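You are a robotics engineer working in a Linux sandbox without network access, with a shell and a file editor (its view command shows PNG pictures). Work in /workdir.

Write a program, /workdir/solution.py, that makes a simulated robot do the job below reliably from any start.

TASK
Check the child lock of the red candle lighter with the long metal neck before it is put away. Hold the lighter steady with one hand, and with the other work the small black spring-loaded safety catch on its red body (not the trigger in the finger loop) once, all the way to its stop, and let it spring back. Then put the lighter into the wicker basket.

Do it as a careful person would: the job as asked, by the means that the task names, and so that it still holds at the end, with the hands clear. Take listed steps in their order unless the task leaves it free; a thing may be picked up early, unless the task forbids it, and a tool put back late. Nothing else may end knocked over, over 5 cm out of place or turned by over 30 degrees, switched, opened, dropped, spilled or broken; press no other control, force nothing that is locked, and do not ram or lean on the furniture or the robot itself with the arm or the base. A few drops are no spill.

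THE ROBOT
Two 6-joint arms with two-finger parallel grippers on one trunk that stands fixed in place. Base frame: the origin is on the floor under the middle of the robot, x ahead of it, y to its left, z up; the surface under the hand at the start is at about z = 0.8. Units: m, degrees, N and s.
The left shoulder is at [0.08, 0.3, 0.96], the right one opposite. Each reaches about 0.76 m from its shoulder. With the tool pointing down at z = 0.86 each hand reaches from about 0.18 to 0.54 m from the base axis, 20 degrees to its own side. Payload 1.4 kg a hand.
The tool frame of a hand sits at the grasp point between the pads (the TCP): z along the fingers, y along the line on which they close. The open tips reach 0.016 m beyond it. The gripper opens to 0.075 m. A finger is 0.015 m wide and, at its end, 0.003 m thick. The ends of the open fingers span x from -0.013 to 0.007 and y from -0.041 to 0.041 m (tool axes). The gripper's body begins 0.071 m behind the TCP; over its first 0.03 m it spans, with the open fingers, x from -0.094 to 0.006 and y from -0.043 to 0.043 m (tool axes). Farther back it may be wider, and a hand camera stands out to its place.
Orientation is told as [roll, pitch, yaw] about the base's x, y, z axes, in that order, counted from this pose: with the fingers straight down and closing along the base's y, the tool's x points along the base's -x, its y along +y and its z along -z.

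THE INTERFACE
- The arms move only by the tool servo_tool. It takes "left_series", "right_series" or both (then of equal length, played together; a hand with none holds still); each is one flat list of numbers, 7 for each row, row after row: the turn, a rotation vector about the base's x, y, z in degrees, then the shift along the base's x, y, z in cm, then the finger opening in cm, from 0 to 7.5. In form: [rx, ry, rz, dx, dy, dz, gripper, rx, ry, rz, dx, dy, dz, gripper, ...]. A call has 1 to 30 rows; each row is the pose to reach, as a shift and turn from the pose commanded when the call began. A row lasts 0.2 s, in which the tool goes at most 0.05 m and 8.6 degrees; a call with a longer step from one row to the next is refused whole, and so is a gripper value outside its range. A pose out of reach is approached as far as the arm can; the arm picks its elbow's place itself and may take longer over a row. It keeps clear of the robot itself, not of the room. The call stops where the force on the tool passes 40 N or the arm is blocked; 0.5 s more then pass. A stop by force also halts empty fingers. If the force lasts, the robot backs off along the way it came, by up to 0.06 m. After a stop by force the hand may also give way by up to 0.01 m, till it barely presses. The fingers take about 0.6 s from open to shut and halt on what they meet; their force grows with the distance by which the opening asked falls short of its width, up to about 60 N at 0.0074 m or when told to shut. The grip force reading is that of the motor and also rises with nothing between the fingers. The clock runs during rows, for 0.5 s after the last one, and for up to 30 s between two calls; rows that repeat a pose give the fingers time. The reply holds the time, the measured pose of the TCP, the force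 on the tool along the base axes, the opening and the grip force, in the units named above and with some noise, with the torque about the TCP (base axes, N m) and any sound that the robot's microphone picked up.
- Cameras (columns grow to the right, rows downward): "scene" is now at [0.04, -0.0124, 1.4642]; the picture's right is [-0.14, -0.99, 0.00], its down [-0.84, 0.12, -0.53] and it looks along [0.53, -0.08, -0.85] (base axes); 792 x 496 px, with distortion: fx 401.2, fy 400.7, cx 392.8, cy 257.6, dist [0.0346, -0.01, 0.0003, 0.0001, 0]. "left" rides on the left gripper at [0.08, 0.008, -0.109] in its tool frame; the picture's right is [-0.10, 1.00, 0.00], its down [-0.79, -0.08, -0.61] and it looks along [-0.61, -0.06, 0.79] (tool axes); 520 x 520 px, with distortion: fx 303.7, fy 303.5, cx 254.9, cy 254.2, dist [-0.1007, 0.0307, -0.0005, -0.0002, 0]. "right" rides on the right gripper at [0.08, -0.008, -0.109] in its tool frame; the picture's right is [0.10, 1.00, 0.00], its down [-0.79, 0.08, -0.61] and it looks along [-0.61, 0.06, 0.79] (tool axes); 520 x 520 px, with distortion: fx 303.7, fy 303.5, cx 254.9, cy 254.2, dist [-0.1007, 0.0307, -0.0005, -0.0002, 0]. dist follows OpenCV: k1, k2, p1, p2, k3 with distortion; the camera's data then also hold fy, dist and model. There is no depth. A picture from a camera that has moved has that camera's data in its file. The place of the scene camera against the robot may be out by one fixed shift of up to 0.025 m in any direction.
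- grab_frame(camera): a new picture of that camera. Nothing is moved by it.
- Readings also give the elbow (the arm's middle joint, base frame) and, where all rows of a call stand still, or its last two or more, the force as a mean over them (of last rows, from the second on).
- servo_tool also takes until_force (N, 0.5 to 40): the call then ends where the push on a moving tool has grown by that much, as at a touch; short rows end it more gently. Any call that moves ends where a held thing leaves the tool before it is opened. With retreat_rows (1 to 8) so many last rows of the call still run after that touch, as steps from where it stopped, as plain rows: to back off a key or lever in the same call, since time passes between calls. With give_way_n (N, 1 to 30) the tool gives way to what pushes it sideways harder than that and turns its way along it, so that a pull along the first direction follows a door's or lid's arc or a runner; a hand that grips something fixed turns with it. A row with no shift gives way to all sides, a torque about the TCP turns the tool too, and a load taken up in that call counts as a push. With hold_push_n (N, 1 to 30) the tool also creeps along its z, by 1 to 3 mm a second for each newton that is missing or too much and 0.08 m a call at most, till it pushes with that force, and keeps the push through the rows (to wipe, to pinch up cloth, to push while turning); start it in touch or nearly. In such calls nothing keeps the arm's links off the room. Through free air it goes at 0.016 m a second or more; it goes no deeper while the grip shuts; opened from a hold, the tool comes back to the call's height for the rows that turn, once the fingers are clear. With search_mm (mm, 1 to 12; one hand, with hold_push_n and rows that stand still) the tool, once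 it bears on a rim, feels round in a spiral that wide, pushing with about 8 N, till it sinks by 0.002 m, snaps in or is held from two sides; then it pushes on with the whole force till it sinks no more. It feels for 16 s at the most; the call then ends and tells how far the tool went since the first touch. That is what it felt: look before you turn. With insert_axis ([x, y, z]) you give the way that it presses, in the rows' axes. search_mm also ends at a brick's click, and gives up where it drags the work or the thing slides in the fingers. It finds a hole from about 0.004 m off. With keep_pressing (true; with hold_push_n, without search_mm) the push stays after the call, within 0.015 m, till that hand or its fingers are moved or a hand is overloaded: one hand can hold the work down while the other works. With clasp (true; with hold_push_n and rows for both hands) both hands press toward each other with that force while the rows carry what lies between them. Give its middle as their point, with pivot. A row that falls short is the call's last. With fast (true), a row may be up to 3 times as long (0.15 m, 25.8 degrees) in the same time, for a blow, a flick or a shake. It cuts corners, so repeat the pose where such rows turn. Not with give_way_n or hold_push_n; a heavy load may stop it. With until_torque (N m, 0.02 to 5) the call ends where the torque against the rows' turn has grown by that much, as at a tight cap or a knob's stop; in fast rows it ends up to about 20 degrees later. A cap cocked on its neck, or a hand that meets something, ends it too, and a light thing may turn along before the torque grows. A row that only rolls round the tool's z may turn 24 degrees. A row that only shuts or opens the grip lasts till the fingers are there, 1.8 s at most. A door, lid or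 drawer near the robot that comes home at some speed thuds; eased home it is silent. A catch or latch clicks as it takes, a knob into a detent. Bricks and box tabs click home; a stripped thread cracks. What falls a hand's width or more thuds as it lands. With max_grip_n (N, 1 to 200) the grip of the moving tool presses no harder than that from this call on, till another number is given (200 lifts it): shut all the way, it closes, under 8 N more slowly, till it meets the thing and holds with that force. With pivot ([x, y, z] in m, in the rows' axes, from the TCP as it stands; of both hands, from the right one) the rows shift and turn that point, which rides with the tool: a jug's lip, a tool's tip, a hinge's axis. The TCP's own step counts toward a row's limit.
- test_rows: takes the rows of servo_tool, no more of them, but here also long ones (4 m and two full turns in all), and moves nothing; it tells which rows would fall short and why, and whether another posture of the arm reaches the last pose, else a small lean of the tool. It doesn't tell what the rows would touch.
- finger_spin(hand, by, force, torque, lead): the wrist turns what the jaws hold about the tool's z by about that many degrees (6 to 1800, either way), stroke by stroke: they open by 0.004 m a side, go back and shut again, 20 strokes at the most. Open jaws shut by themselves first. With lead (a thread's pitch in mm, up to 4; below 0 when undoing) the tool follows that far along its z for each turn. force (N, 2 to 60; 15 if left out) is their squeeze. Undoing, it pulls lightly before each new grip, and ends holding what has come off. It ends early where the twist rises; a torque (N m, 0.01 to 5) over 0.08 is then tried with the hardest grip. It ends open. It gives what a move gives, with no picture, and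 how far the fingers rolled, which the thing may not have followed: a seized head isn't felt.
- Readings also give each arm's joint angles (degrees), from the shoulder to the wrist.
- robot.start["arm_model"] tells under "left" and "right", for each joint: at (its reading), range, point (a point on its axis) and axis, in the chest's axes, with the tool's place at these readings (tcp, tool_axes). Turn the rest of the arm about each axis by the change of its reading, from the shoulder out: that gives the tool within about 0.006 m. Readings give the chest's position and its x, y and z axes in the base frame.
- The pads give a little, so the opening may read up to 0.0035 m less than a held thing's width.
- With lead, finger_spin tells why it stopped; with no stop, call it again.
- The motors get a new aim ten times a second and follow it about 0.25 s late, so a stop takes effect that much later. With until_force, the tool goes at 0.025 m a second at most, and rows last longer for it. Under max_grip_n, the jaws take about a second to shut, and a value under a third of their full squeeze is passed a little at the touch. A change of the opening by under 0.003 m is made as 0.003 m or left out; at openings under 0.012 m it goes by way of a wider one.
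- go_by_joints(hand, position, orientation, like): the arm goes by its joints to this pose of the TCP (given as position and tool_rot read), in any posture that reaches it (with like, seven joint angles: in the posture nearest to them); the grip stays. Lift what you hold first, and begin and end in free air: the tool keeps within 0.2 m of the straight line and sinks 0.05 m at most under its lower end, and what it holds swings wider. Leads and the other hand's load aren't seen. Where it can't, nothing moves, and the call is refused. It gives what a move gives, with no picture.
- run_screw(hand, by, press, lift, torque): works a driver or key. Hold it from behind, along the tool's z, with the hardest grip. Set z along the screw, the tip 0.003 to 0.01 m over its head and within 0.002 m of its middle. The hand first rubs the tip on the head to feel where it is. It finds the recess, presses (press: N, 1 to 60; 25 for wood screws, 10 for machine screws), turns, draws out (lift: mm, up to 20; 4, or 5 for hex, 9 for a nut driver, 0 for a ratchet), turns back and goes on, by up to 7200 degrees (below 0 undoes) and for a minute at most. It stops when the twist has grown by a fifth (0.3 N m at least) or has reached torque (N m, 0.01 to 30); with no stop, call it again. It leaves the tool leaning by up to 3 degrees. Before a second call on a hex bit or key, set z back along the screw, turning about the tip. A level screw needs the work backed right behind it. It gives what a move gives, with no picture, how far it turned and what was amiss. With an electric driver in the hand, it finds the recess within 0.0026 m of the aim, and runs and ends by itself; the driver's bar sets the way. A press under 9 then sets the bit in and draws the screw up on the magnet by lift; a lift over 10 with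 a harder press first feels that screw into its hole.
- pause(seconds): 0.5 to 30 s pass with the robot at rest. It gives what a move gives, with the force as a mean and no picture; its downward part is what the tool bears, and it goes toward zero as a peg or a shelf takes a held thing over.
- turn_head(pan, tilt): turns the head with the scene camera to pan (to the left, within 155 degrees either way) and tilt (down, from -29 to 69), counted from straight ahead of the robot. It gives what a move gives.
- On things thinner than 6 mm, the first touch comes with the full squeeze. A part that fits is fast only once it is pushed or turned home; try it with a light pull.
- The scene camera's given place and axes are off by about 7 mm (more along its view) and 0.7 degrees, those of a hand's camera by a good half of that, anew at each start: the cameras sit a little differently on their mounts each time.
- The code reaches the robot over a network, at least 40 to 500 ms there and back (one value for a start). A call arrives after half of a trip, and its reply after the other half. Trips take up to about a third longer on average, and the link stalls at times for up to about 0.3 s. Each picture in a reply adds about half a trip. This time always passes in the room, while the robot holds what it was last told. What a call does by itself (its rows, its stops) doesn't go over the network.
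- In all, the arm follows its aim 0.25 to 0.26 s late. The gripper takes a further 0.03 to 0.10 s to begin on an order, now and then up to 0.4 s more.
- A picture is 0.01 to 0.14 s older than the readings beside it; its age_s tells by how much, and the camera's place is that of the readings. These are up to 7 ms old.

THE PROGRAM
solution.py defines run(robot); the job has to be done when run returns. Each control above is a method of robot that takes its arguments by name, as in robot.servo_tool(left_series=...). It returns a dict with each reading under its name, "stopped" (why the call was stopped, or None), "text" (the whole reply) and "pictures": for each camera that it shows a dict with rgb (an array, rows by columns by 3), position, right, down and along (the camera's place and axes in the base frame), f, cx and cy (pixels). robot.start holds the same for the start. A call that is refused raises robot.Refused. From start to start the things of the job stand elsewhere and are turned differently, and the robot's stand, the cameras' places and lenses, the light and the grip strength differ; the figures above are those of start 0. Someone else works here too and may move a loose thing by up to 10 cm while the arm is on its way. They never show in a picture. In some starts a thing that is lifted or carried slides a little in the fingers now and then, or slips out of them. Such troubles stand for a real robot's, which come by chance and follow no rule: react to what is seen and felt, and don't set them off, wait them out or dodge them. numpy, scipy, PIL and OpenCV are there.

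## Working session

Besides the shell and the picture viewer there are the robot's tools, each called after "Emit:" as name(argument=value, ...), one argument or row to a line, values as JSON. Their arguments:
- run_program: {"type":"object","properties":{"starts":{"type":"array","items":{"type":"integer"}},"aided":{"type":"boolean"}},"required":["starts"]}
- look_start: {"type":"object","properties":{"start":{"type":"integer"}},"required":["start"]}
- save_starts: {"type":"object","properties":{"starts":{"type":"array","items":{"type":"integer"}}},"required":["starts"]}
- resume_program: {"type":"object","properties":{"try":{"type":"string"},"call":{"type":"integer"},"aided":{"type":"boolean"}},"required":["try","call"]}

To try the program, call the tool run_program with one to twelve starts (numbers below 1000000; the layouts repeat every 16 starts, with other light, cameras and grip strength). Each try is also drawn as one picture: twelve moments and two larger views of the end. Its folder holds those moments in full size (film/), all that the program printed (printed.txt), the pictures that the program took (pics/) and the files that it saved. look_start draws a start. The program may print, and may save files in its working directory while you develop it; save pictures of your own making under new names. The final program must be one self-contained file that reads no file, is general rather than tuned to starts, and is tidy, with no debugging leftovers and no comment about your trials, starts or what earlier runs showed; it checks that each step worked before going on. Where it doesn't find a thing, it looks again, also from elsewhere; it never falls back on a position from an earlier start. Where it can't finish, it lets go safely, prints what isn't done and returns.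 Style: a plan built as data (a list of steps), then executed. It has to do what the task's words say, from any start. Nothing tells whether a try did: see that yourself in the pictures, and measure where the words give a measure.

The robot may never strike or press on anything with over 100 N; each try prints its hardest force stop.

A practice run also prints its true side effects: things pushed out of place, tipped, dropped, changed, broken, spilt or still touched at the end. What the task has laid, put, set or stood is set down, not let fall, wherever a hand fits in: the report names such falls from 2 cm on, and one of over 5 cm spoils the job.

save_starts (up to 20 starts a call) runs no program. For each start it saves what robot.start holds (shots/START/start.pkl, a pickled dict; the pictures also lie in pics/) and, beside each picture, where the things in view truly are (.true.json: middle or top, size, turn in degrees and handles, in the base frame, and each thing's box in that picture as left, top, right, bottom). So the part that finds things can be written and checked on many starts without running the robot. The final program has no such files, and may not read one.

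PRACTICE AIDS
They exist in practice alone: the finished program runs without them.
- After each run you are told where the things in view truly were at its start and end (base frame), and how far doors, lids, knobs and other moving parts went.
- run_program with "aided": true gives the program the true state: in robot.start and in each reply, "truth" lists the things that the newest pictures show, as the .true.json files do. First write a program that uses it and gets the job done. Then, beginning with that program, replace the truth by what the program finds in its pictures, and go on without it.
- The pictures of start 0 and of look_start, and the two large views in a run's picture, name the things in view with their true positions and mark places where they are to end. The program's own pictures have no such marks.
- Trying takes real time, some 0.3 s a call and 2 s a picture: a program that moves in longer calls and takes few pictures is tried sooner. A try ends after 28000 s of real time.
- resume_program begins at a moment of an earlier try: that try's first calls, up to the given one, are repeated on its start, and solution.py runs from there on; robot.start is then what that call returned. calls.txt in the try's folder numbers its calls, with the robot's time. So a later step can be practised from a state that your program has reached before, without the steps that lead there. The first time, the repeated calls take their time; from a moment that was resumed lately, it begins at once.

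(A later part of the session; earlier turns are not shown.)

Emit:
run_program(
  starts=[85,82,83,86,87,89],
  aided=true,
)

```text
start 85: the program ran to its end; ended at 117 s after 72 calls; force stops 0; side effects: none; picture: runs/023_start85/film.png
truly, at the start (base frame, m): candle lighter middle [0.409, -0.017, 0.81], turned 91.0 degrees; lighter safety button middle [0.397, -0.066, 0.823], slid to -0.0 (shut 0.0, open 0.012); wicker basket middle [0.59, -0.006, 0.865], turned 92.0 degrees; candle snuffer middle [0.402, -0.45, 0.824], turned 0.0 degrees; sponge middle [0.57, -0.37, 0.816]; first table drawer middle [0.454, 0.367, 0.682], slid to 0.0 (shut 0.0, open 0.34); stylus middle [0.593, 0.37, 0.805], turned 8.0 degrees; lighter trigger middle [0.419, -0.067, 0.81], slid to -0.0 (shut 0.0, open 0.008); second table drawer middle [0.454, -0.105, 0.682], slid to 0.0 (shut 0.0, open 0.34); drinking glass middle [0.55, -0.55, 0.855], turned 0.0 degrees; lid middle [0.58, 0.55, 0.848], turned -80.0 degrees; clay mask jar middle [0.58, 0.55, 0.825], turned -80.0 degrees; makeup brush middle [0.64, 0.465, 0.816], turned 4.0 degrees; screw-top bubble bath bottle middle [0.74, -0.32, 0.891], turned -90.0 degrees; third table drawer middle [0.454, -0.577, 0.682], slid to 0.0 (shut 0.0, open 0.34); lid middle [0.74, -0.32, 0.978], turned -90.0 degrees
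truly, at the end (base frame, m): candle lighter middle [0.64, -0.005, 0.818], turned 96.0 degrees; lighter safety button middle [0.632, -0.055, 0.831], slid to -0.0 (shut 0.0, open 0.012); wicker basket middle [0.59, -0.006, 0.865], turned 92.0 degrees; candle snuffer middle [0.402, -0.45, 0.824], turned 0.0 degrees; sponge middle [0.57, -0.37, 0.816]; first table drawer middle [0.454, 0.367, 0.682], slid to 0.0 (shut 0.0, open 0.34); stylus middle [0.593, 0.37, 0.805], turned 8.0 degrees; drinking glass middle [0.55, -0.55, 0.855], turned 0.0 degrees; second table drawer middle [0.454, -0.105, 0.682], slid to 0.0 (shut 0.0, open 0.34); third table drawer middle [0.454, -0.577, 0.682], slid to 0.0 (shut 0.0, open 0.34); makeup brush middle [0.64, 0.465, 0.816], turned 4.0 degrees; lid middle [0.74, -0.32, 0.978], turned -90.0 degrees; screw-top bubble bath bottle middle [0.74, -0.32, 0.891], turned -90.0 degrees; lighter trigger middle [0.655, -0.054, 0.818], slid to -0.0 (shut 0.0, open 0.008)
truly, parts that move: lighter safety button slides from 0 (shut) to 12 (open) mm: -0 at the start, -0 to 12 on the way, -0 at the end; first table drawer slides from 0 (shut) to 340 (open) mm: 0 at the start, 0 to 0 on the way, 0 at the end; lighter trigger slides from 0 (shut) to 8 (open) mm: -0 at the start, -0 to -0 on the way, -0 at the end; second table drawer slides from 0 (shut) to 340 (open) mm: 0 at the start, 0 to 0 on the way, 0 at the end; third table drawer slides from 0 (shut) to 340 (open) mm: 0 at the start, 0 to 0 on the way, 0 at the end
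Done.

start 82: the program ran to its end; ended at 136 s after 74 calls; force stops 0; side effects: none; picture: runs/023_start82/film.png
truly, at the start (base frame, m): candle lighter middle [0.363, -0.017, 0.81], turned 104.0 degrees; lighter safety button middle [0.361, -0.068, 0.823], slid to -0.0 (shut 0.0, open 0.012); wicker basket middle [0.57, -0.02, 0.865], turned 90.0 degrees; sponge middle [0.52, -0.37, 0.816]; candle snuffer middle [0.352, -0.45, 0.824], turned 0.0 degrees; stylus middle [0.543, 0.37, 0.805], turned 8.0 degrees; first table drawer middle [0.404, 0.367, 0.682], slid to 0.0 (shut 0.0, open 0.34); lighter trigger middle [0.383, -0.064, 0.81], slid to -0.0 (shut 0.0, open 0.008); drinking glass middle [0.5, -0.55, 0.855], turned 0.0 degrees; lid middle [0.53, 0.55, 0.848], turned -80.0 degrees; second table drawer middle [0.404, -0.105, 0.682], slid to 0.0 (shut 0.0, open 0.34); makeup brush middle [0.59, 0.465, 0.816], turned 4.0 degrees; clay mask jar middle [0.53, 0.55, 0.825], turned -80.0 degrees; screw-top bubble bath bottle middle [0.69, -0.32, 0.891], turned -90.0 degrees; lid middle [0.69, -0.32, 0.978], turned -90.0 degrees; third table drawer middle [0.404, -0.577, 0.682], slid to 0.0 (shut 0.0, open 0.34)
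truly, at the end (base frame, m): candle lighter middle [0.602, -0.028, 0.818], turned 92.0 degrees; lighter safety button middle [0.59, -0.078, 0.831], slid to -0.0 (shut 0.0, open 0.012); wicker basket middle [0.57, -0.02, 0.865], turned 90.0 degrees; candle snuffer middle [0.352, -0.45, 0.824], turned 0.0 degrees; sponge middle [0.52, -0.37, 0.816]; stylus middle [0.543, 0.37, 0.805], turned 8.0 degrees; first table drawer middle [0.404, 0.367, 0.682], slid to 0.0 (shut 0.0, open 0.34); drinking glass middle [0.5, -0.55, 0.855], turned 0.0 degrees; lid middle [0.53, 0.55, 0.848], turned -80.0 degrees; clay mask jar middle [0.53, 0.55, 0.825], turned -80.0 degrees; makeup brush middle [0.59, 0.465, 0.816], turned 4.0 degrees; second table drawer middle [0.404, -0.105, 0.682], slid to 0.0 (shut 0.0, open 0.34); lid middle [0.69, -0.32, 0.978], turned -90.0 degrees; third table drawer middle [0.404, -0.577, 0.682], slid to 0.0 (shut 0.0, open 0.34); screw-top bubble bath bottle middle [0.69, -0.32, 0.891], turned -90.0 degrees; lighter trigger middle [0.613, -0.078, 0.818], slid to -0.0 (shut 0.0, open 0.008)
truly, parts that move: lighter safety button slides from 0 (shut) to 12 (open) mm: -0 at the start, -0 to 12 on the way, -0 at the end; first table drawer slides from 0 (shut) to 340 (open) mm: 0 at the start, 0 to 0 on the way, 0 at the end; lighter trigger slides from 0 (shut) to 8 (open) mm: -0 at the start, -0 to -0 on the way, -0 at the end; second table drawer slides from 0 (shut) to 340 (open) mm: 0 at the start, 0 to 0 on the way, 0 at the end; third table drawer slides from 0 (shut) to 340 (open) mm: 0 at the start, 0 to 0 on the way, 0 at the end; towel warmer door turns from 0 (shut) to 110 (open) degrees: 0 at the start, 0 to 0 on the way, 0 at the end
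Trouble in 'make room for both hands': the lighter isn't where it was last seen
Done.

start 83: the program ran to its end; ended at 119 s after 62 calls; force stops 0; side effects: none; picture: runs/023_start83/film.png
truly, at the start (base frame, m): candle lighter middle [0.313, -0.056, 0.81], turned 94.0 degrees; lighter safety button middle [0.303, -0.106, 0.823], slid to -0.0 (shut 0.0, open 0.012); wicker basket middle [0.57, -0.07, 0.865], turned 90.0 degrees; stylus middle [0.543, 0.32, 0.805], turned 8.0 degrees; first table drawer middle [0.404, 0.317, 0.682], slid to 0.0 (shut 0.0, open 0.34); lighter trigger middle [0.325, -0.106, 0.81], slid to -0.0 (shut 0.0, open 0.008); candle snuffer middle [0.352, -0.5, 0.824], turned 0.0 degrees; lid middle [0.53, 0.5, 0.848], turned -80.0 degrees; clay mask jar middle [0.53, 0.5, 0.825], turned -80.0 degrees; sponge middle [0.52, -0.42, 0.816]; second table drawer middle [0.404, -0.155, 0.682], slid to 0.0 (shut 0.0, open 0.34); drinking glass middle [0.5, -0.6, 0.855], turned 0.0 degrees; screw-top bubble bath bottle middle [0.69, -0.37, 0.891], turned -90.0 degrees; third table drawer middle [0.404, -0.627, 0.682], slid to 0.0 (shut 0.0, open 0.34); candle lid middle [0.75, 0.13, 0.806], turned 0.0 degrees; lid middle [0.69, -0.37, 0.978], turned -90.0 degrees
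truly, at the end (base frame, m): candle lighter middle [0.586, -0.069, 0.818], turned 93.0 degrees; lighter safety button middle [0.575, -0.119, 0.831], slid to -0.0 (shut 0.0, open 0.012); wicker basket middle [0.57, -0.07, 0.865], turned 90.0 degrees; candle snuffer middle [0.352, -0.5, 0.824], turned 0.0 degrees; sponge middle [0.52, -0.42, 0.816]; stylus middle [0.543, 0.32, 0.805], turned 8.0 degrees; first table drawer middle [0.404, 0.317, 0.682], slid to 0.0 (shut 0.0, open 0.34); second table drawer middle [0.404, -0.155, 0.682], slid to 0.0 (shut 0.0, open 0.34); makeup brush middle [0.59, 0.415, 0.816], turned 4.0 degrees; drinking glass middle [0.5, -0.6, 0.855], turned 0.0 degrees; lighter trigger middle [0.598, -0.119, 0.818], slid to -0.0 (shut 0.0, open 0.008); lid middle [0.69, -0.37, 0.978], turned -90.0 degrees; screw-top bubble bath bottle middle [0.69, -0.37, 0.891], turned -90.0 degrees; third table drawer middle [0.404, -0.627, 0.682], slid to 0.0 (shut 0.0, open 0.34)
truly, parts that move: lighter safety button slides from 0 (shut) to 12 (open) mm: -0 at the start, -0 to 12 on the way, -0 at the end; first table drawer slides from 0 (shut) to 340 (open) mm: 0 at the start, 0 to 0 on the way, 0 at the end; lighter trigger slides from 0 (shut) to 8 (open) mm: -0 at the start, -0 to -0 on the way, -0 at the end; second table drawer slides from 0 (shut) to 340 (open) mm: 0 at the start, 0 to 0 on the way, 0 at the end; third table drawer slides from 0 (shut) to 340 (open) mm: 0 at the start, 0 to 0 on the way, 0 at the end
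Trouble in 'hold the lighter steady': the lighter isn't where it was last seen
Done.

start 86: the program ran to its end; ended at 95 s after 62 calls; force stops 0; side effects: none; picture: runs/023_start86/film.png
truly, at the start (base frame, m): candle lighter middle [0.358, -0.074, 0.81], turned 76.0 degrees; lighter safety button middle [0.334, -0.119, 0.823], slid to -0.0 (shut 0.0, open 0.012); wicker basket middle [0.617, -0.044, 0.865], turned 93.0 degrees; candle snuffer middle [0.452, -0.45, 0.824], turned 0.0 degrees; lighter trigger middle [0.355, -0.125, 0.81], slid to -0.0 (shut 0.0, open 0.008); first table drawer middle [0.504, 0.367, 0.682], slid to 0.0 (shut 0.0, open 0.34); sponge middle [0.62, -0.37, 0.816]; stylus middle [0.643, 0.37, 0.805], turned 8.0 degrees; second table drawer middle [0.504, -0.105, 0.682], slid to 0.0 (shut 0.0, open 0.34); drinking glass middle [0.6, -0.55, 0.855], turned 0.0 degrees; lid middle [0.63, 0.55, 0.848], turned -80.0 degrees; clay mask jar middle [0.63, 0.55, 0.825], turned -80.0 degrees; third table drawer middle [0.504, -0.577, 0.682], slid to 0.0 (shut 0.0, open 0.34); screw-top bubble bath bottle middle [0.79, -0.32, 0.891], turned -90.0 degrees; lid middle [0.79, -0.32, 0.978], turned -90.0 degrees
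truly, at the end (base frame, m): candle lighter middle [0.663, -0.046, 0.818], turned 101.0 degrees; lighter safety button middle [0.66, -0.097, 0.831], slid to -0.0 (shut 0.0, open 0.012); wicker basket middle [0.617, -0.044, 0.865], turned 93.0 degrees; candle snuffer middle [0.452, -0.45, 0.824], turned 0.0 degrees; first table drawer middle [0.504, 0.367, 0.682], slid to 0.0 (shut 0.0, open 0.34); sponge middle [0.62, -0.37, 0.816]; stylus middle [0.643, 0.37, 0.805], turned 8.0 degrees; drinking glass middle [0.6, -0.55, 0.855], turned 0.0 degrees; second table drawer middle [0.504, -0.105, 0.682], slid to 0.0 (shut 0.0, open 0.34); clay mask jar middle [0.63, 0.55, 0.825], turned -80.0 degrees; third table drawer middle [0.504, -0.577, 0.682], slid to 0.0 (shut 0.0, open 0.34); makeup brush middle [0.69, 0.465, 0.816], turned 4.0 degrees; lighter trigger middle [0.682, -0.094, 0.818], slid to -0.0 (shut 0.0, open 0.008)
truly, parts that move: lighter safety button slides from 0 (shut) to 12 (open) mm: -0 at the start, -0 to 12 on the way, -0 at the end; lighter trigger slides from 0 (shut) to 8 (open) mm: -0 at the start, -0 to -0 on the way, -0 at the end; first table drawer slides from 0 (shut) to 340 (open) mm: 0 at the start, 0 to 0 on the way, 0 at the end; second table drawer slides from 0 (shut) to 340 (open) mm: 0 at the start, 0 to 0 on the way, 0 at the end; third table drawer slides from 0 (shut) to 340 (open) mm: 0 at the start, 0 to 0 on the way, 0 at the end
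Done.

start 87: the program ran to its end; ended at 95 s after 61 calls; force stops 0; side effects: none; picture: runs/023_start87/film.png
truly, at the start (base frame, m): candle lighter middle [0.311, 0.109, 0.81], turned -68.0 degrees; lighter safety button middle [0.305, 0.16, 0.823], slid to -0.0 (shut 0.0, open 0.012); wicker basket middle [0.62, -0.02, 0.865], turned 90.0 degrees; candle snuffer middle [0.402, -0.45, 0.824], turned 0.0 degrees; sponge middle [0.57, -0.37, 0.816]; lighter trigger middle [0.283, 0.153, 0.81], slid to -0.0 (shut 0.0, open 0.008); first table drawer middle [0.454, 0.367, 0.682], slid to 0.0 (shut 0.0, open 0.34); stylus middle [0.593, 0.37, 0.805], turned 8.0 degrees; second table drawer middle [0.454, -0.105, 0.682], slid to 0.0 (shut 0.0, open 0.34); drinking glass middle [0.55, -0.55, 0.855], turned 0.0 degrees; lid middle [0.58, 0.55, 0.848], turned -80.0 degrees; clay mask jar middle [0.58, 0.55, 0.825], turned -80.0 degrees; makeup brush middle [0.64, 0.465, 0.816], turned 4.0 degrees; screw-top bubble bath bottle middle [0.74, -0.32, 0.891], turned -90.0 degrees; third table drawer middle [0.454, -0.577, 0.682], slid to 0.0 (shut 0.0, open 0.34); lid middle [0.74, -0.32, 0.978], turned -90.0 degrees
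truly, at the end (base frame, m): candle lighter middle [0.657, -0.018, 0.818], turned -95.0 degrees; lighter safety button middle [0.674, 0.03, 0.831], slid to -0.0 (shut 0.0, open 0.012); wicker basket middle [0.62, -0.02, 0.865], turned 90.0 degrees; candle snuffer middle [0.402, -0.45, 0.824], turned 0.0 degrees; sponge middle [0.57, -0.37, 0.816]; first table drawer middle [0.454, 0.367, 0.682], slid to 0.0 (shut 0.0, open 0.34); stylus middle [0.593, 0.37, 0.805], turned 8.0 degrees; drinking glass middle [0.55, -0.55, 0.855], turned 0.0 degrees; lid middle [0.58, 0.55, 0.848], turned -80.0 degrees; second table drawer middle [0.454, -0.105, 0.682], slid to 0.0 (shut 0.0, open 0.34); third table drawer middle [0.454, -0.577, 0.682], slid to 0.0 (shut 0.0, open 0.34); makeup brush middle [0.64, 0.465, 0.816], turned 4.0 degrees; screw-top bubble bath bottle middle [0.74, -0.32, 0.891], turned -90.0 degrees; lid middle [0.74, -0.32, 0.978], turned -90.0 degrees
truly, parts that move: lighter safety button slides from 0 (shut) to 12 (open) mm: -0 at the start, -0 to 12 on the way, -0 at the end; lighter trigger slides from 0 (shut) to 8 (open) mm: -0 at the start, -0 to -0 on the way, -0 at the end; first table drawer slides from 0 (shut) to 340 (open) mm: 0 at the start, 0 to 0 on the way, 0 at the end; second table drawer slides from 0 (shut) to 340 (open) mm: 0 at the start, 0 to 0 on the way, 0 at the end; third table drawer slides from 0 (shut) to 340 (open) mm: 0 at the start, 0 to 0 on the way, 0 at the end; wall lamp switch rocker turns from -7 (shut) to 7 (open) degrees: 7 at the start, 7 to 7 on the way, 7 at the end
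Trouble in 'pick the lighter up': the lighter isn't where it was last seen
Done.

start 89: the program ran to its end; ended at 228 s after 129 calls; force stops 0; side effects: none; picture: runs/023_start89/film.png
truly, at the start (base frame, m): candle lighter middle [0.329, 0.087, 0.81], turned -98.0 degrees; lighter safety button middle [0.349, 0.134, 0.823], slid to -0.0 (shut 0.0, open 0.012); wicker basket middle [0.575, -0.038, 0.865], turned -88.0 degrees; candle snuffer middle [0.402, -0.45, 0.824], turned 0.0 degrees; lighter trigger middle [0.328, 0.138, 0.81], slid to -0.0 (shut 0.0, open 0.008); sponge middle [0.57, -0.37, 0.816]; first table drawer middle [0.454, 0.367, 0.682], slid to 0.0 (shut 0.0, open 0.34); stylus middle [0.593, 0.37, 0.805], turned 8.0 degrees; second table drawer middle [0.454, -0.105, 0.682], slid to 0.0 (shut 0.0, open 0.34); drinking glass middle [0.55, -0.55, 0.855], turned 0.0 degrees; lid middle [0.58, 0.55, 0.848], turned -80.0 degrees; clay mask jar middle [0.58, 0.55, 0.825], turned -80.0 degrees; makeup brush middle [0.64, 0.465, 0.816], turned 4.0 degrees; screw-top bubble bath bottle middle [0.74, -0.32, 0.891], turned -90.0 degrees; third table drawer middle [0.454, -0.577, 0.682], slid to 0.0 (shut 0.0, open 0.34); lid middle [0.74, -0.32, 0.978], turned -90.0 degrees
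truly, at the end (base frame, m): candle lighter middle [0.601, -0.042, 0.835], turned -92.0 degrees; wicker basket middle [0.576, -0.038, 0.865], turned -88.0 degrees; candle snuffer middle [0.402, -0.45, 0.824], turned 0.0 degrees; sponge middle [0.57, -0.37, 0.816]; first table drawer middle [0.454, 0.367, 0.682], slid to 0.0 (shut 0.0, open 0.34); stylus middle [0.593, 0.37, 0.805], turned 8.0 degrees; drinking glass middle [0.55, -0.55, 0.855], turned 0.0 degrees; lid middle [0.58, 0.55, 0.848], turned -80.0 degrees; clay mask jar middle [0.58, 0.55, 0.825], turned -80.0 degrees; second table drawer middle [0.454, -0.105, 0.682], slid to 0.0 (shut 0.0, open 0.34); third table drawer middle [0.454, -0.577, 0.682], slid to 0.0 (shut 0.0, open 0.34); makeup brush middle [0.64, 0.465, 0.816], turned 4.0 degrees; lid middle [0.74, -0.32, 0.978], turned -90.0 degrees; screw-top bubble bath bottle middle [0.74, -0.32, 0.891], turned -90.0 degrees; lighter trigger middle [0.602, 0.009, 0.844], slid to -0.0 (shut 0.0, open 0.008)
truly, parts that move: lighter safety button slides from 0 (shut) to 12 (open) mm: -0 at the start, -0 to 12 on the way, -0 at the end; lighter trigger slides from 0 (shut) to 8 (open) mm: -0 at the start, -0 to -0 on the way, -0 at the end; first table drawer slides from 0 (shut) to 340 (open) mm: 0 at the start, 0 to 0 on the way, 0 at the end; second table drawer slides from 0 (shut) to 340 (open) mm: 0 at the start, 0 to 0 on the way, 0 at the end; third table drawer slides from 0 (shut) to 340 (open) mm: 0 at the start, 0 to 0 on the way, 0 at the end
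      STOP 55 stopped in row 7 (right hand): the held thing left the tool; the comma
Trouble in 'carry it over the basket': the lighter has slipped out of the fingers
      STOP 71 stopped in row 5 (right hand): the held thing left the tool; the comma
Trouble in 'carry it over the basket': the lighter has slipped out of the fingers
Trouble in 'pick the lighter up': the lighter has moved
Trouble in 'pick the lighter up': the lighter isn't where it was last seen
      STOP 98 stopped in row 5 (left hand): the held thing left the tool; the comman
Trouble in 'carry it over the basket': the lighter has slipped out of the fingers
Done.
```

```bash
cd /workdir && ls && wc -l src/*.py && cat runs/023_start89/dbg.txt | head -150
```

```text
dev
pics
runs
shots
solution.py
src
start0
  173 src/10_head.py
    3 src/15_dbg.py
  251 src/20_vision.py
   88 src/22_basket.py
   10 src/23_table.py
  119 src/30_arm.py
  305 src/40_grasps.py
  113 src/50_motion.py
  393 src/60_job.py
   58 src/90_run.py
 1513 total
[0] == find the lighter and the basket
        truth 1 -0.0 -0.0 [0.329, 0.087, 0.81] -98.0 0
[1] survey lighter [0.355 0.086 0.81 ] -99.1 up 1 basket [ 0.588 -0.057  0.8  ] 92.0 edge 0.259
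[1] == make room for both hands
[1] check ('check', 'right', -1) slack 7
[1] shift ('shift', 'left', -1) [-21.9   6.7   0. ] 5.0
[2] with room [0. 0.] [[ 73.   66.5 229.4]]
[4] first sight left q 0.97 error [16.1 -7.3 -0.2] shift [16.1 -7.3 -0.2] twist [ 1.8  2.2 -0.3]
[5] unmoved? [-0.034 -0.057 -0.044]
[5] with room [0. 0.] [[ 87.9  66.4 229.4]]
[5] room [ 87.9  64.1 223.7]
[8] touch [-0.412  0.653 -0.494] strain 7 F [2.5, -2.0, 3.2]
[9] shows 1.0 0.0
[12] bear down 0.015 strain 15 [2.8, -2.6, 5.6]
        truth 17 -0.0 -0.0 [0.305, 0.092, 0.81] -94.0 0
[17] survey lighter [0.331 0.092 0.81 ] -95.3 up 1 basket [ 0.589 -0.058  0.8  ] 92.1 edge 0.259
[17] check ('check', 'right', -1) slack 37
[17] == hold the lighter steady
[17] with room [0. 0.] [[ 85.4  96.8 206.5]]
[19] first sight right q 0.88 error [  7.2 -14.9   3.2] shift [  7.2 -14.9   3.2] twist [ 0.3 -0.6 -4.2]
[20] unmoved? [-0.023 -0.033 -0.024]
[20] with room [0. 0.] [[113.1 100.9 267.3]]
[20] room [112.9  96.2 267.3]
[23] touch [-0.3 -0.4  2. ] strain 10 F [-1.3, -1.7, 10.7]
[24] shows 0.99728984 0.0
[26] == set the fingers at the catch
[26] with room [-1.6 -0.1] [[73.5 39.6 70.5]]
[28] first sight left q 0.85 error [-3.  -3.6  2.6] shift [11.9 -9.9  0.8] twist [2.1 2.1 0. ]
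[28] with room [-1.5 -0.1] [[73.1 39.6 70.1]]
[28] room [69.2 37.3 37.1]
[32] touch [ 1.6  4.1 -0.4] strain 6 lean [ 1.013 -0.569 -0.331] F [-0.5, 1.0, 3.2]
[33] == slide the catch to its stop
        truth 36 0.012 -0.0 [0.307, 0.092, 0.81] -94.0 0
[36] catch 12.0 q 0.92 gap 0.0273 grip 33.6 tip [-13.1   3.9   9. ]
[36] == let the catch spring back
        truth 38 -0.0 -0.0 [0.307, 0.092, 0.811] -94.0 0
[38] catch 0.2 q 0.90 gap 0.0545 grip 0.1 tip [-18.7   3.5   9.2]
[38] == take both hands off
[43] == find the lighter again
[44] survey lighter [0.333 0.092 0.81 ] -94.7 up 1 basket [ 0.589 -0.057  0.8  ] 92.0 edge 0.259
[44] == pick the lighter up
[44] carry ('carry', 'right', 1, 0) [37.9 -0.2  5.6] [-0.063  0.034 -0.997]
[44] with room [0. 0.] [[ 49.   89.  109.4]]
[46] first sight right q 0.90 error [-0.9  8.  -2.1] shift [ 6.  -9.5 -0.8] twist [ 0.7 -3.  -4.6]
[46] with room [-0.084 -0.12 ] [[ 39.9  89.2 109.3]]
[46] room [ 39.8  89.1 101.5]
[49] touch [-2.4  1.1 -1. ] strain 6 F [0.7, 2.7, 4.2]
[50] shows 0.9259259 0.0
[52] == carry it over the basket
        truth 53 -0.0 -0.0 [0.302, 0.086, 0.833] -94.0 2 inB [-0.133, -0.269, 0.033]
[54] basket 82 agrees 0.77 refit 0.77 [ 0.198  0.227 -0.075]
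[54] believed [0.137 0.27  0.034]
[54] delivery slack 29 [ 0.012 -0.012  0.011 -0.386 -0.115 -0.   ]
      STOP 55 stopped in row 7 (right hand): the held thing left the tool; the comma
Trouble in 'carry it over the basket': the lighter has slipped out of the fingers
[57] == find the lighter again
        truth 58 -0.0 -0.0 [0.415, -0.01, 0.81] -90.0 0
[58] survey lighter [ 0.439 -0.011  0.811] -91.1 up 1 basket [ 0.59  -0.058  0.8  ] 91.8 edge 0.258
[58] == pick the lighter up
[58] carry ('carry', 'right', 1, 0) [37.6 -1.8  4.4] [-0.185  0.374 -0.909]
[58] with room [-3.6 -0.1] [[ 93.7  39.1 238.9]]
[60] first sight right q 0.76 error [-1.7 -9.2 10.2] shift [  3.6 -17.3   7.9] twist [ 0.4 -3.4 -5.2]
[60] with room [-4.  -0.1] [[ 96.2  39.  239.3]]
[60] room [ 96.8  17.  237. ]
[62] sight right q 0.59 offset [-0.3  0.4 -1.6] twist [-0.2 -3.4 -5. ] tip [37.1 -8.  17.1]
[64] touch [-1.1  3.2 13.1] strain 24 F [-11.7, -4.6, 14.4]
[65] shows 0.8805624 0.0
[68] == carry it over the basket
        truth 69 -0.0 -0.0 [0.413, -0.015, 0.841] -91.0 0 inB [-0.029, -0.161, 0.041]
[70] basket 53 agrees 0.83 refit 0.83 [-0.649  0.646  0.003]
[70] believed [0.033 0.177 0.041]
[70] delivery slack 29 [ 0.023 -0.002 -0.063 -0.023 -0.009  0.008]
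      STOP 71 stopped in row 5 (right hand): the held thing left the tool; the comma
Trouble in 'carry it over the basket': the lighter has slipped out of the fingers
[73] == find the lighter again
        truth 74 -0.0 -0.0 [0.413, -0.016, 0.827] -78.0 90 inB [-0.028, -0.162, 0.027]
[74] survey lighter [ 0.422 -0.017  0.813] -78.3 up 0 basket [ 0.59  -0.058  0.8  ] 91.9 edge 0.258
[74] == pick the lighter up
[74] carry ('carry', 'right', 1, 0) [35.9 -1.5  4.8] [-0.024  0.295 -0.955]
[74] with room [-5.5 -0.2] [[ 94.2  38.6 230.6]]
[76] first sight right q 0.66 error [ 0.8 -8.4  7.9] shift [  4.7 -26.1  17.4] twist [-1.4 -2.1 -5.5]
[76] with room [-5.8 -0.2] [[ 98.2  38.5 231.4]]
[76] room [ 99.3  19.  222.9]
[78] sight right q 0.46 offset [-1.   7.  -2.8] twist [-1.5 -1.6 -5.3] tip [ 43.1 -19.6  -3. ]
[80] sight right q 0.31 offset [ 0.3  8.  -6.5] twist [-1.3 -1.8 -5.7] tip [ 46.8 -19.7  -5.6]
Trouble in 'pick the lighter up': the lighter has moved
[82] == find the lighter again
[83] survey lighter [ 0.422 -0.017  0.813] -78.4 up 0 basket [ 0.59  -0.057  0.8  ] -88.1 edge 0.258
[83] == pick the lighter up
[83] carry ('carry', 'right', 1, 0) [36.5 -1.4  4.8] [ 0.013  0.289 -0.957]
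[83] with room [-5.7 -0.2] [[100.2  38.5 223.4]]
Trouble in 'pick the lighter up': the lighter isn't where it was last seen
[86] == find the lighter again
[87] survey lighter [ 0.422 -0.017  0.813] -78.3 up 0 basket [ 0.59  -0.057  0.8  ] 91.9 edge 0.257
[87] == pick the lighter up
[87] carry ('carry', 'left', -1, 0) [23.1 -1.6  4.4] [ 0.296  0.332 -0.896]
[87] with room [-0.71  -0.024] [[ 68.8  39.8 192.3]]
[89] first sight left q 0.88 error [ 3.7  2.4 -5.9] shift [15.4 -5.5 -4.4] twist [ 2.4  1.  -0.1]
[89] with room [-0.828 -0.028] [[ 70.   39.8 192.3]]
[89] room [ 70.2  18.4 192.3]
[92] touch [1.7 1.9 7.9] strain 9 F [-4.6, 2.2, 6.2]
[93] shows 0.74621534 0.0
[95] == carry it over the basket
[96] load q 0.84 slid [ 1.7  2.2 -1.3] [-0.5  3.7 -0.6] gap 0.0072
[97] basket 79 agrees 0.97 refit 0.97 [-0.893 -0.262 -0.037]
[97] believed [0.034 0.177 0.051]
[97] delivery slack 19 [ 0.017 -0.02   0.084 -0.154  0.173  0.   ]
      STOP 98 stopped in row 5 (left hand): the held thing left the tool; the comman
Trouble in 'carry it over the basket': the lighter has slipped out of the fingers
[100] == find the lighter again
[101] survey lighter [ 0.393 -0.102  0.813] -73.3 up 0 basket [ 0.59  -0.057  0.8  ] -88.0 edge 0.257
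[101] == pick the lighter up
[101] carry ('carry', 'right', -1, 0) [21.6 -1.   5.3] [ 0.084  0.184 -0.979]
[101] with room [-5.2 -0.2] [[ 56.1  38.6 303.6]]
        truth 103 -0.0 -0.0 [0.387, -0.099, 0.827] -73.0 90 inB [0.054, -0.191, 0.027]
[103] first sight right q 0.79 error [  6.7  18.3 -10.9] shift [ 12.4 -14.8   9.4] twist [ 0.2 -4.  -5.4]
[104] unmoved? [ 0.105  0.045 -0.154]
[104] with room [-5.3 -0.2] [[ 61.9  38.6 303.6]]
[104] room [ 62.9  24.5 302.3]
[109] touch [2.4 0.  7.1] strain 11 F [-5.4, -3.4, 9.1]
[110] shows 0.8965517 0.0
[113] == carry it over the basket
[114] load q 1.00 slid [ 2.5  2.5 -0.8] [ 1.1  2.4 -0.5] gap 0.007
[115] basket 90 agrees 0.97 refit 0.96 [ 0.304  0.15  -0.114]
[115] believed [ 0.056 -0.204  0.055]
[115] delivery slack 19 [-0.012  0.008  0.054  0.193 -0.005 -0.   ]
[116] == set it down in the basket
[117] load q 0.82 slid [ 5.6 -0.1 -4.2] [-2.1  4.4  0.4] gap 0.0072
[118] basket 69 agrees 1.00 refit 1.00 [-0.614 -0.119  0.04 ]
[118] believed [-0.015 -0.038  0.202]
[118] delivery slack 20 [-0.012  0.011  0.086  0.256  0.002 -0.   ]
[121] bear down 0.015 strain 18 [-0.8, 0.0, 3.8]
[122] floor [10.7  8.   3.9] F [-4.0, -2.5, 1.7]
        truth 123 -0.0 -0.0 [0.599, -0.039, 0.842] -86.0 81 inB [0.002, 0.023, 0.042]
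[126] == see that it lies in the basket
[128] in basket? [-0.053  0.012  0.021]
Done.
```

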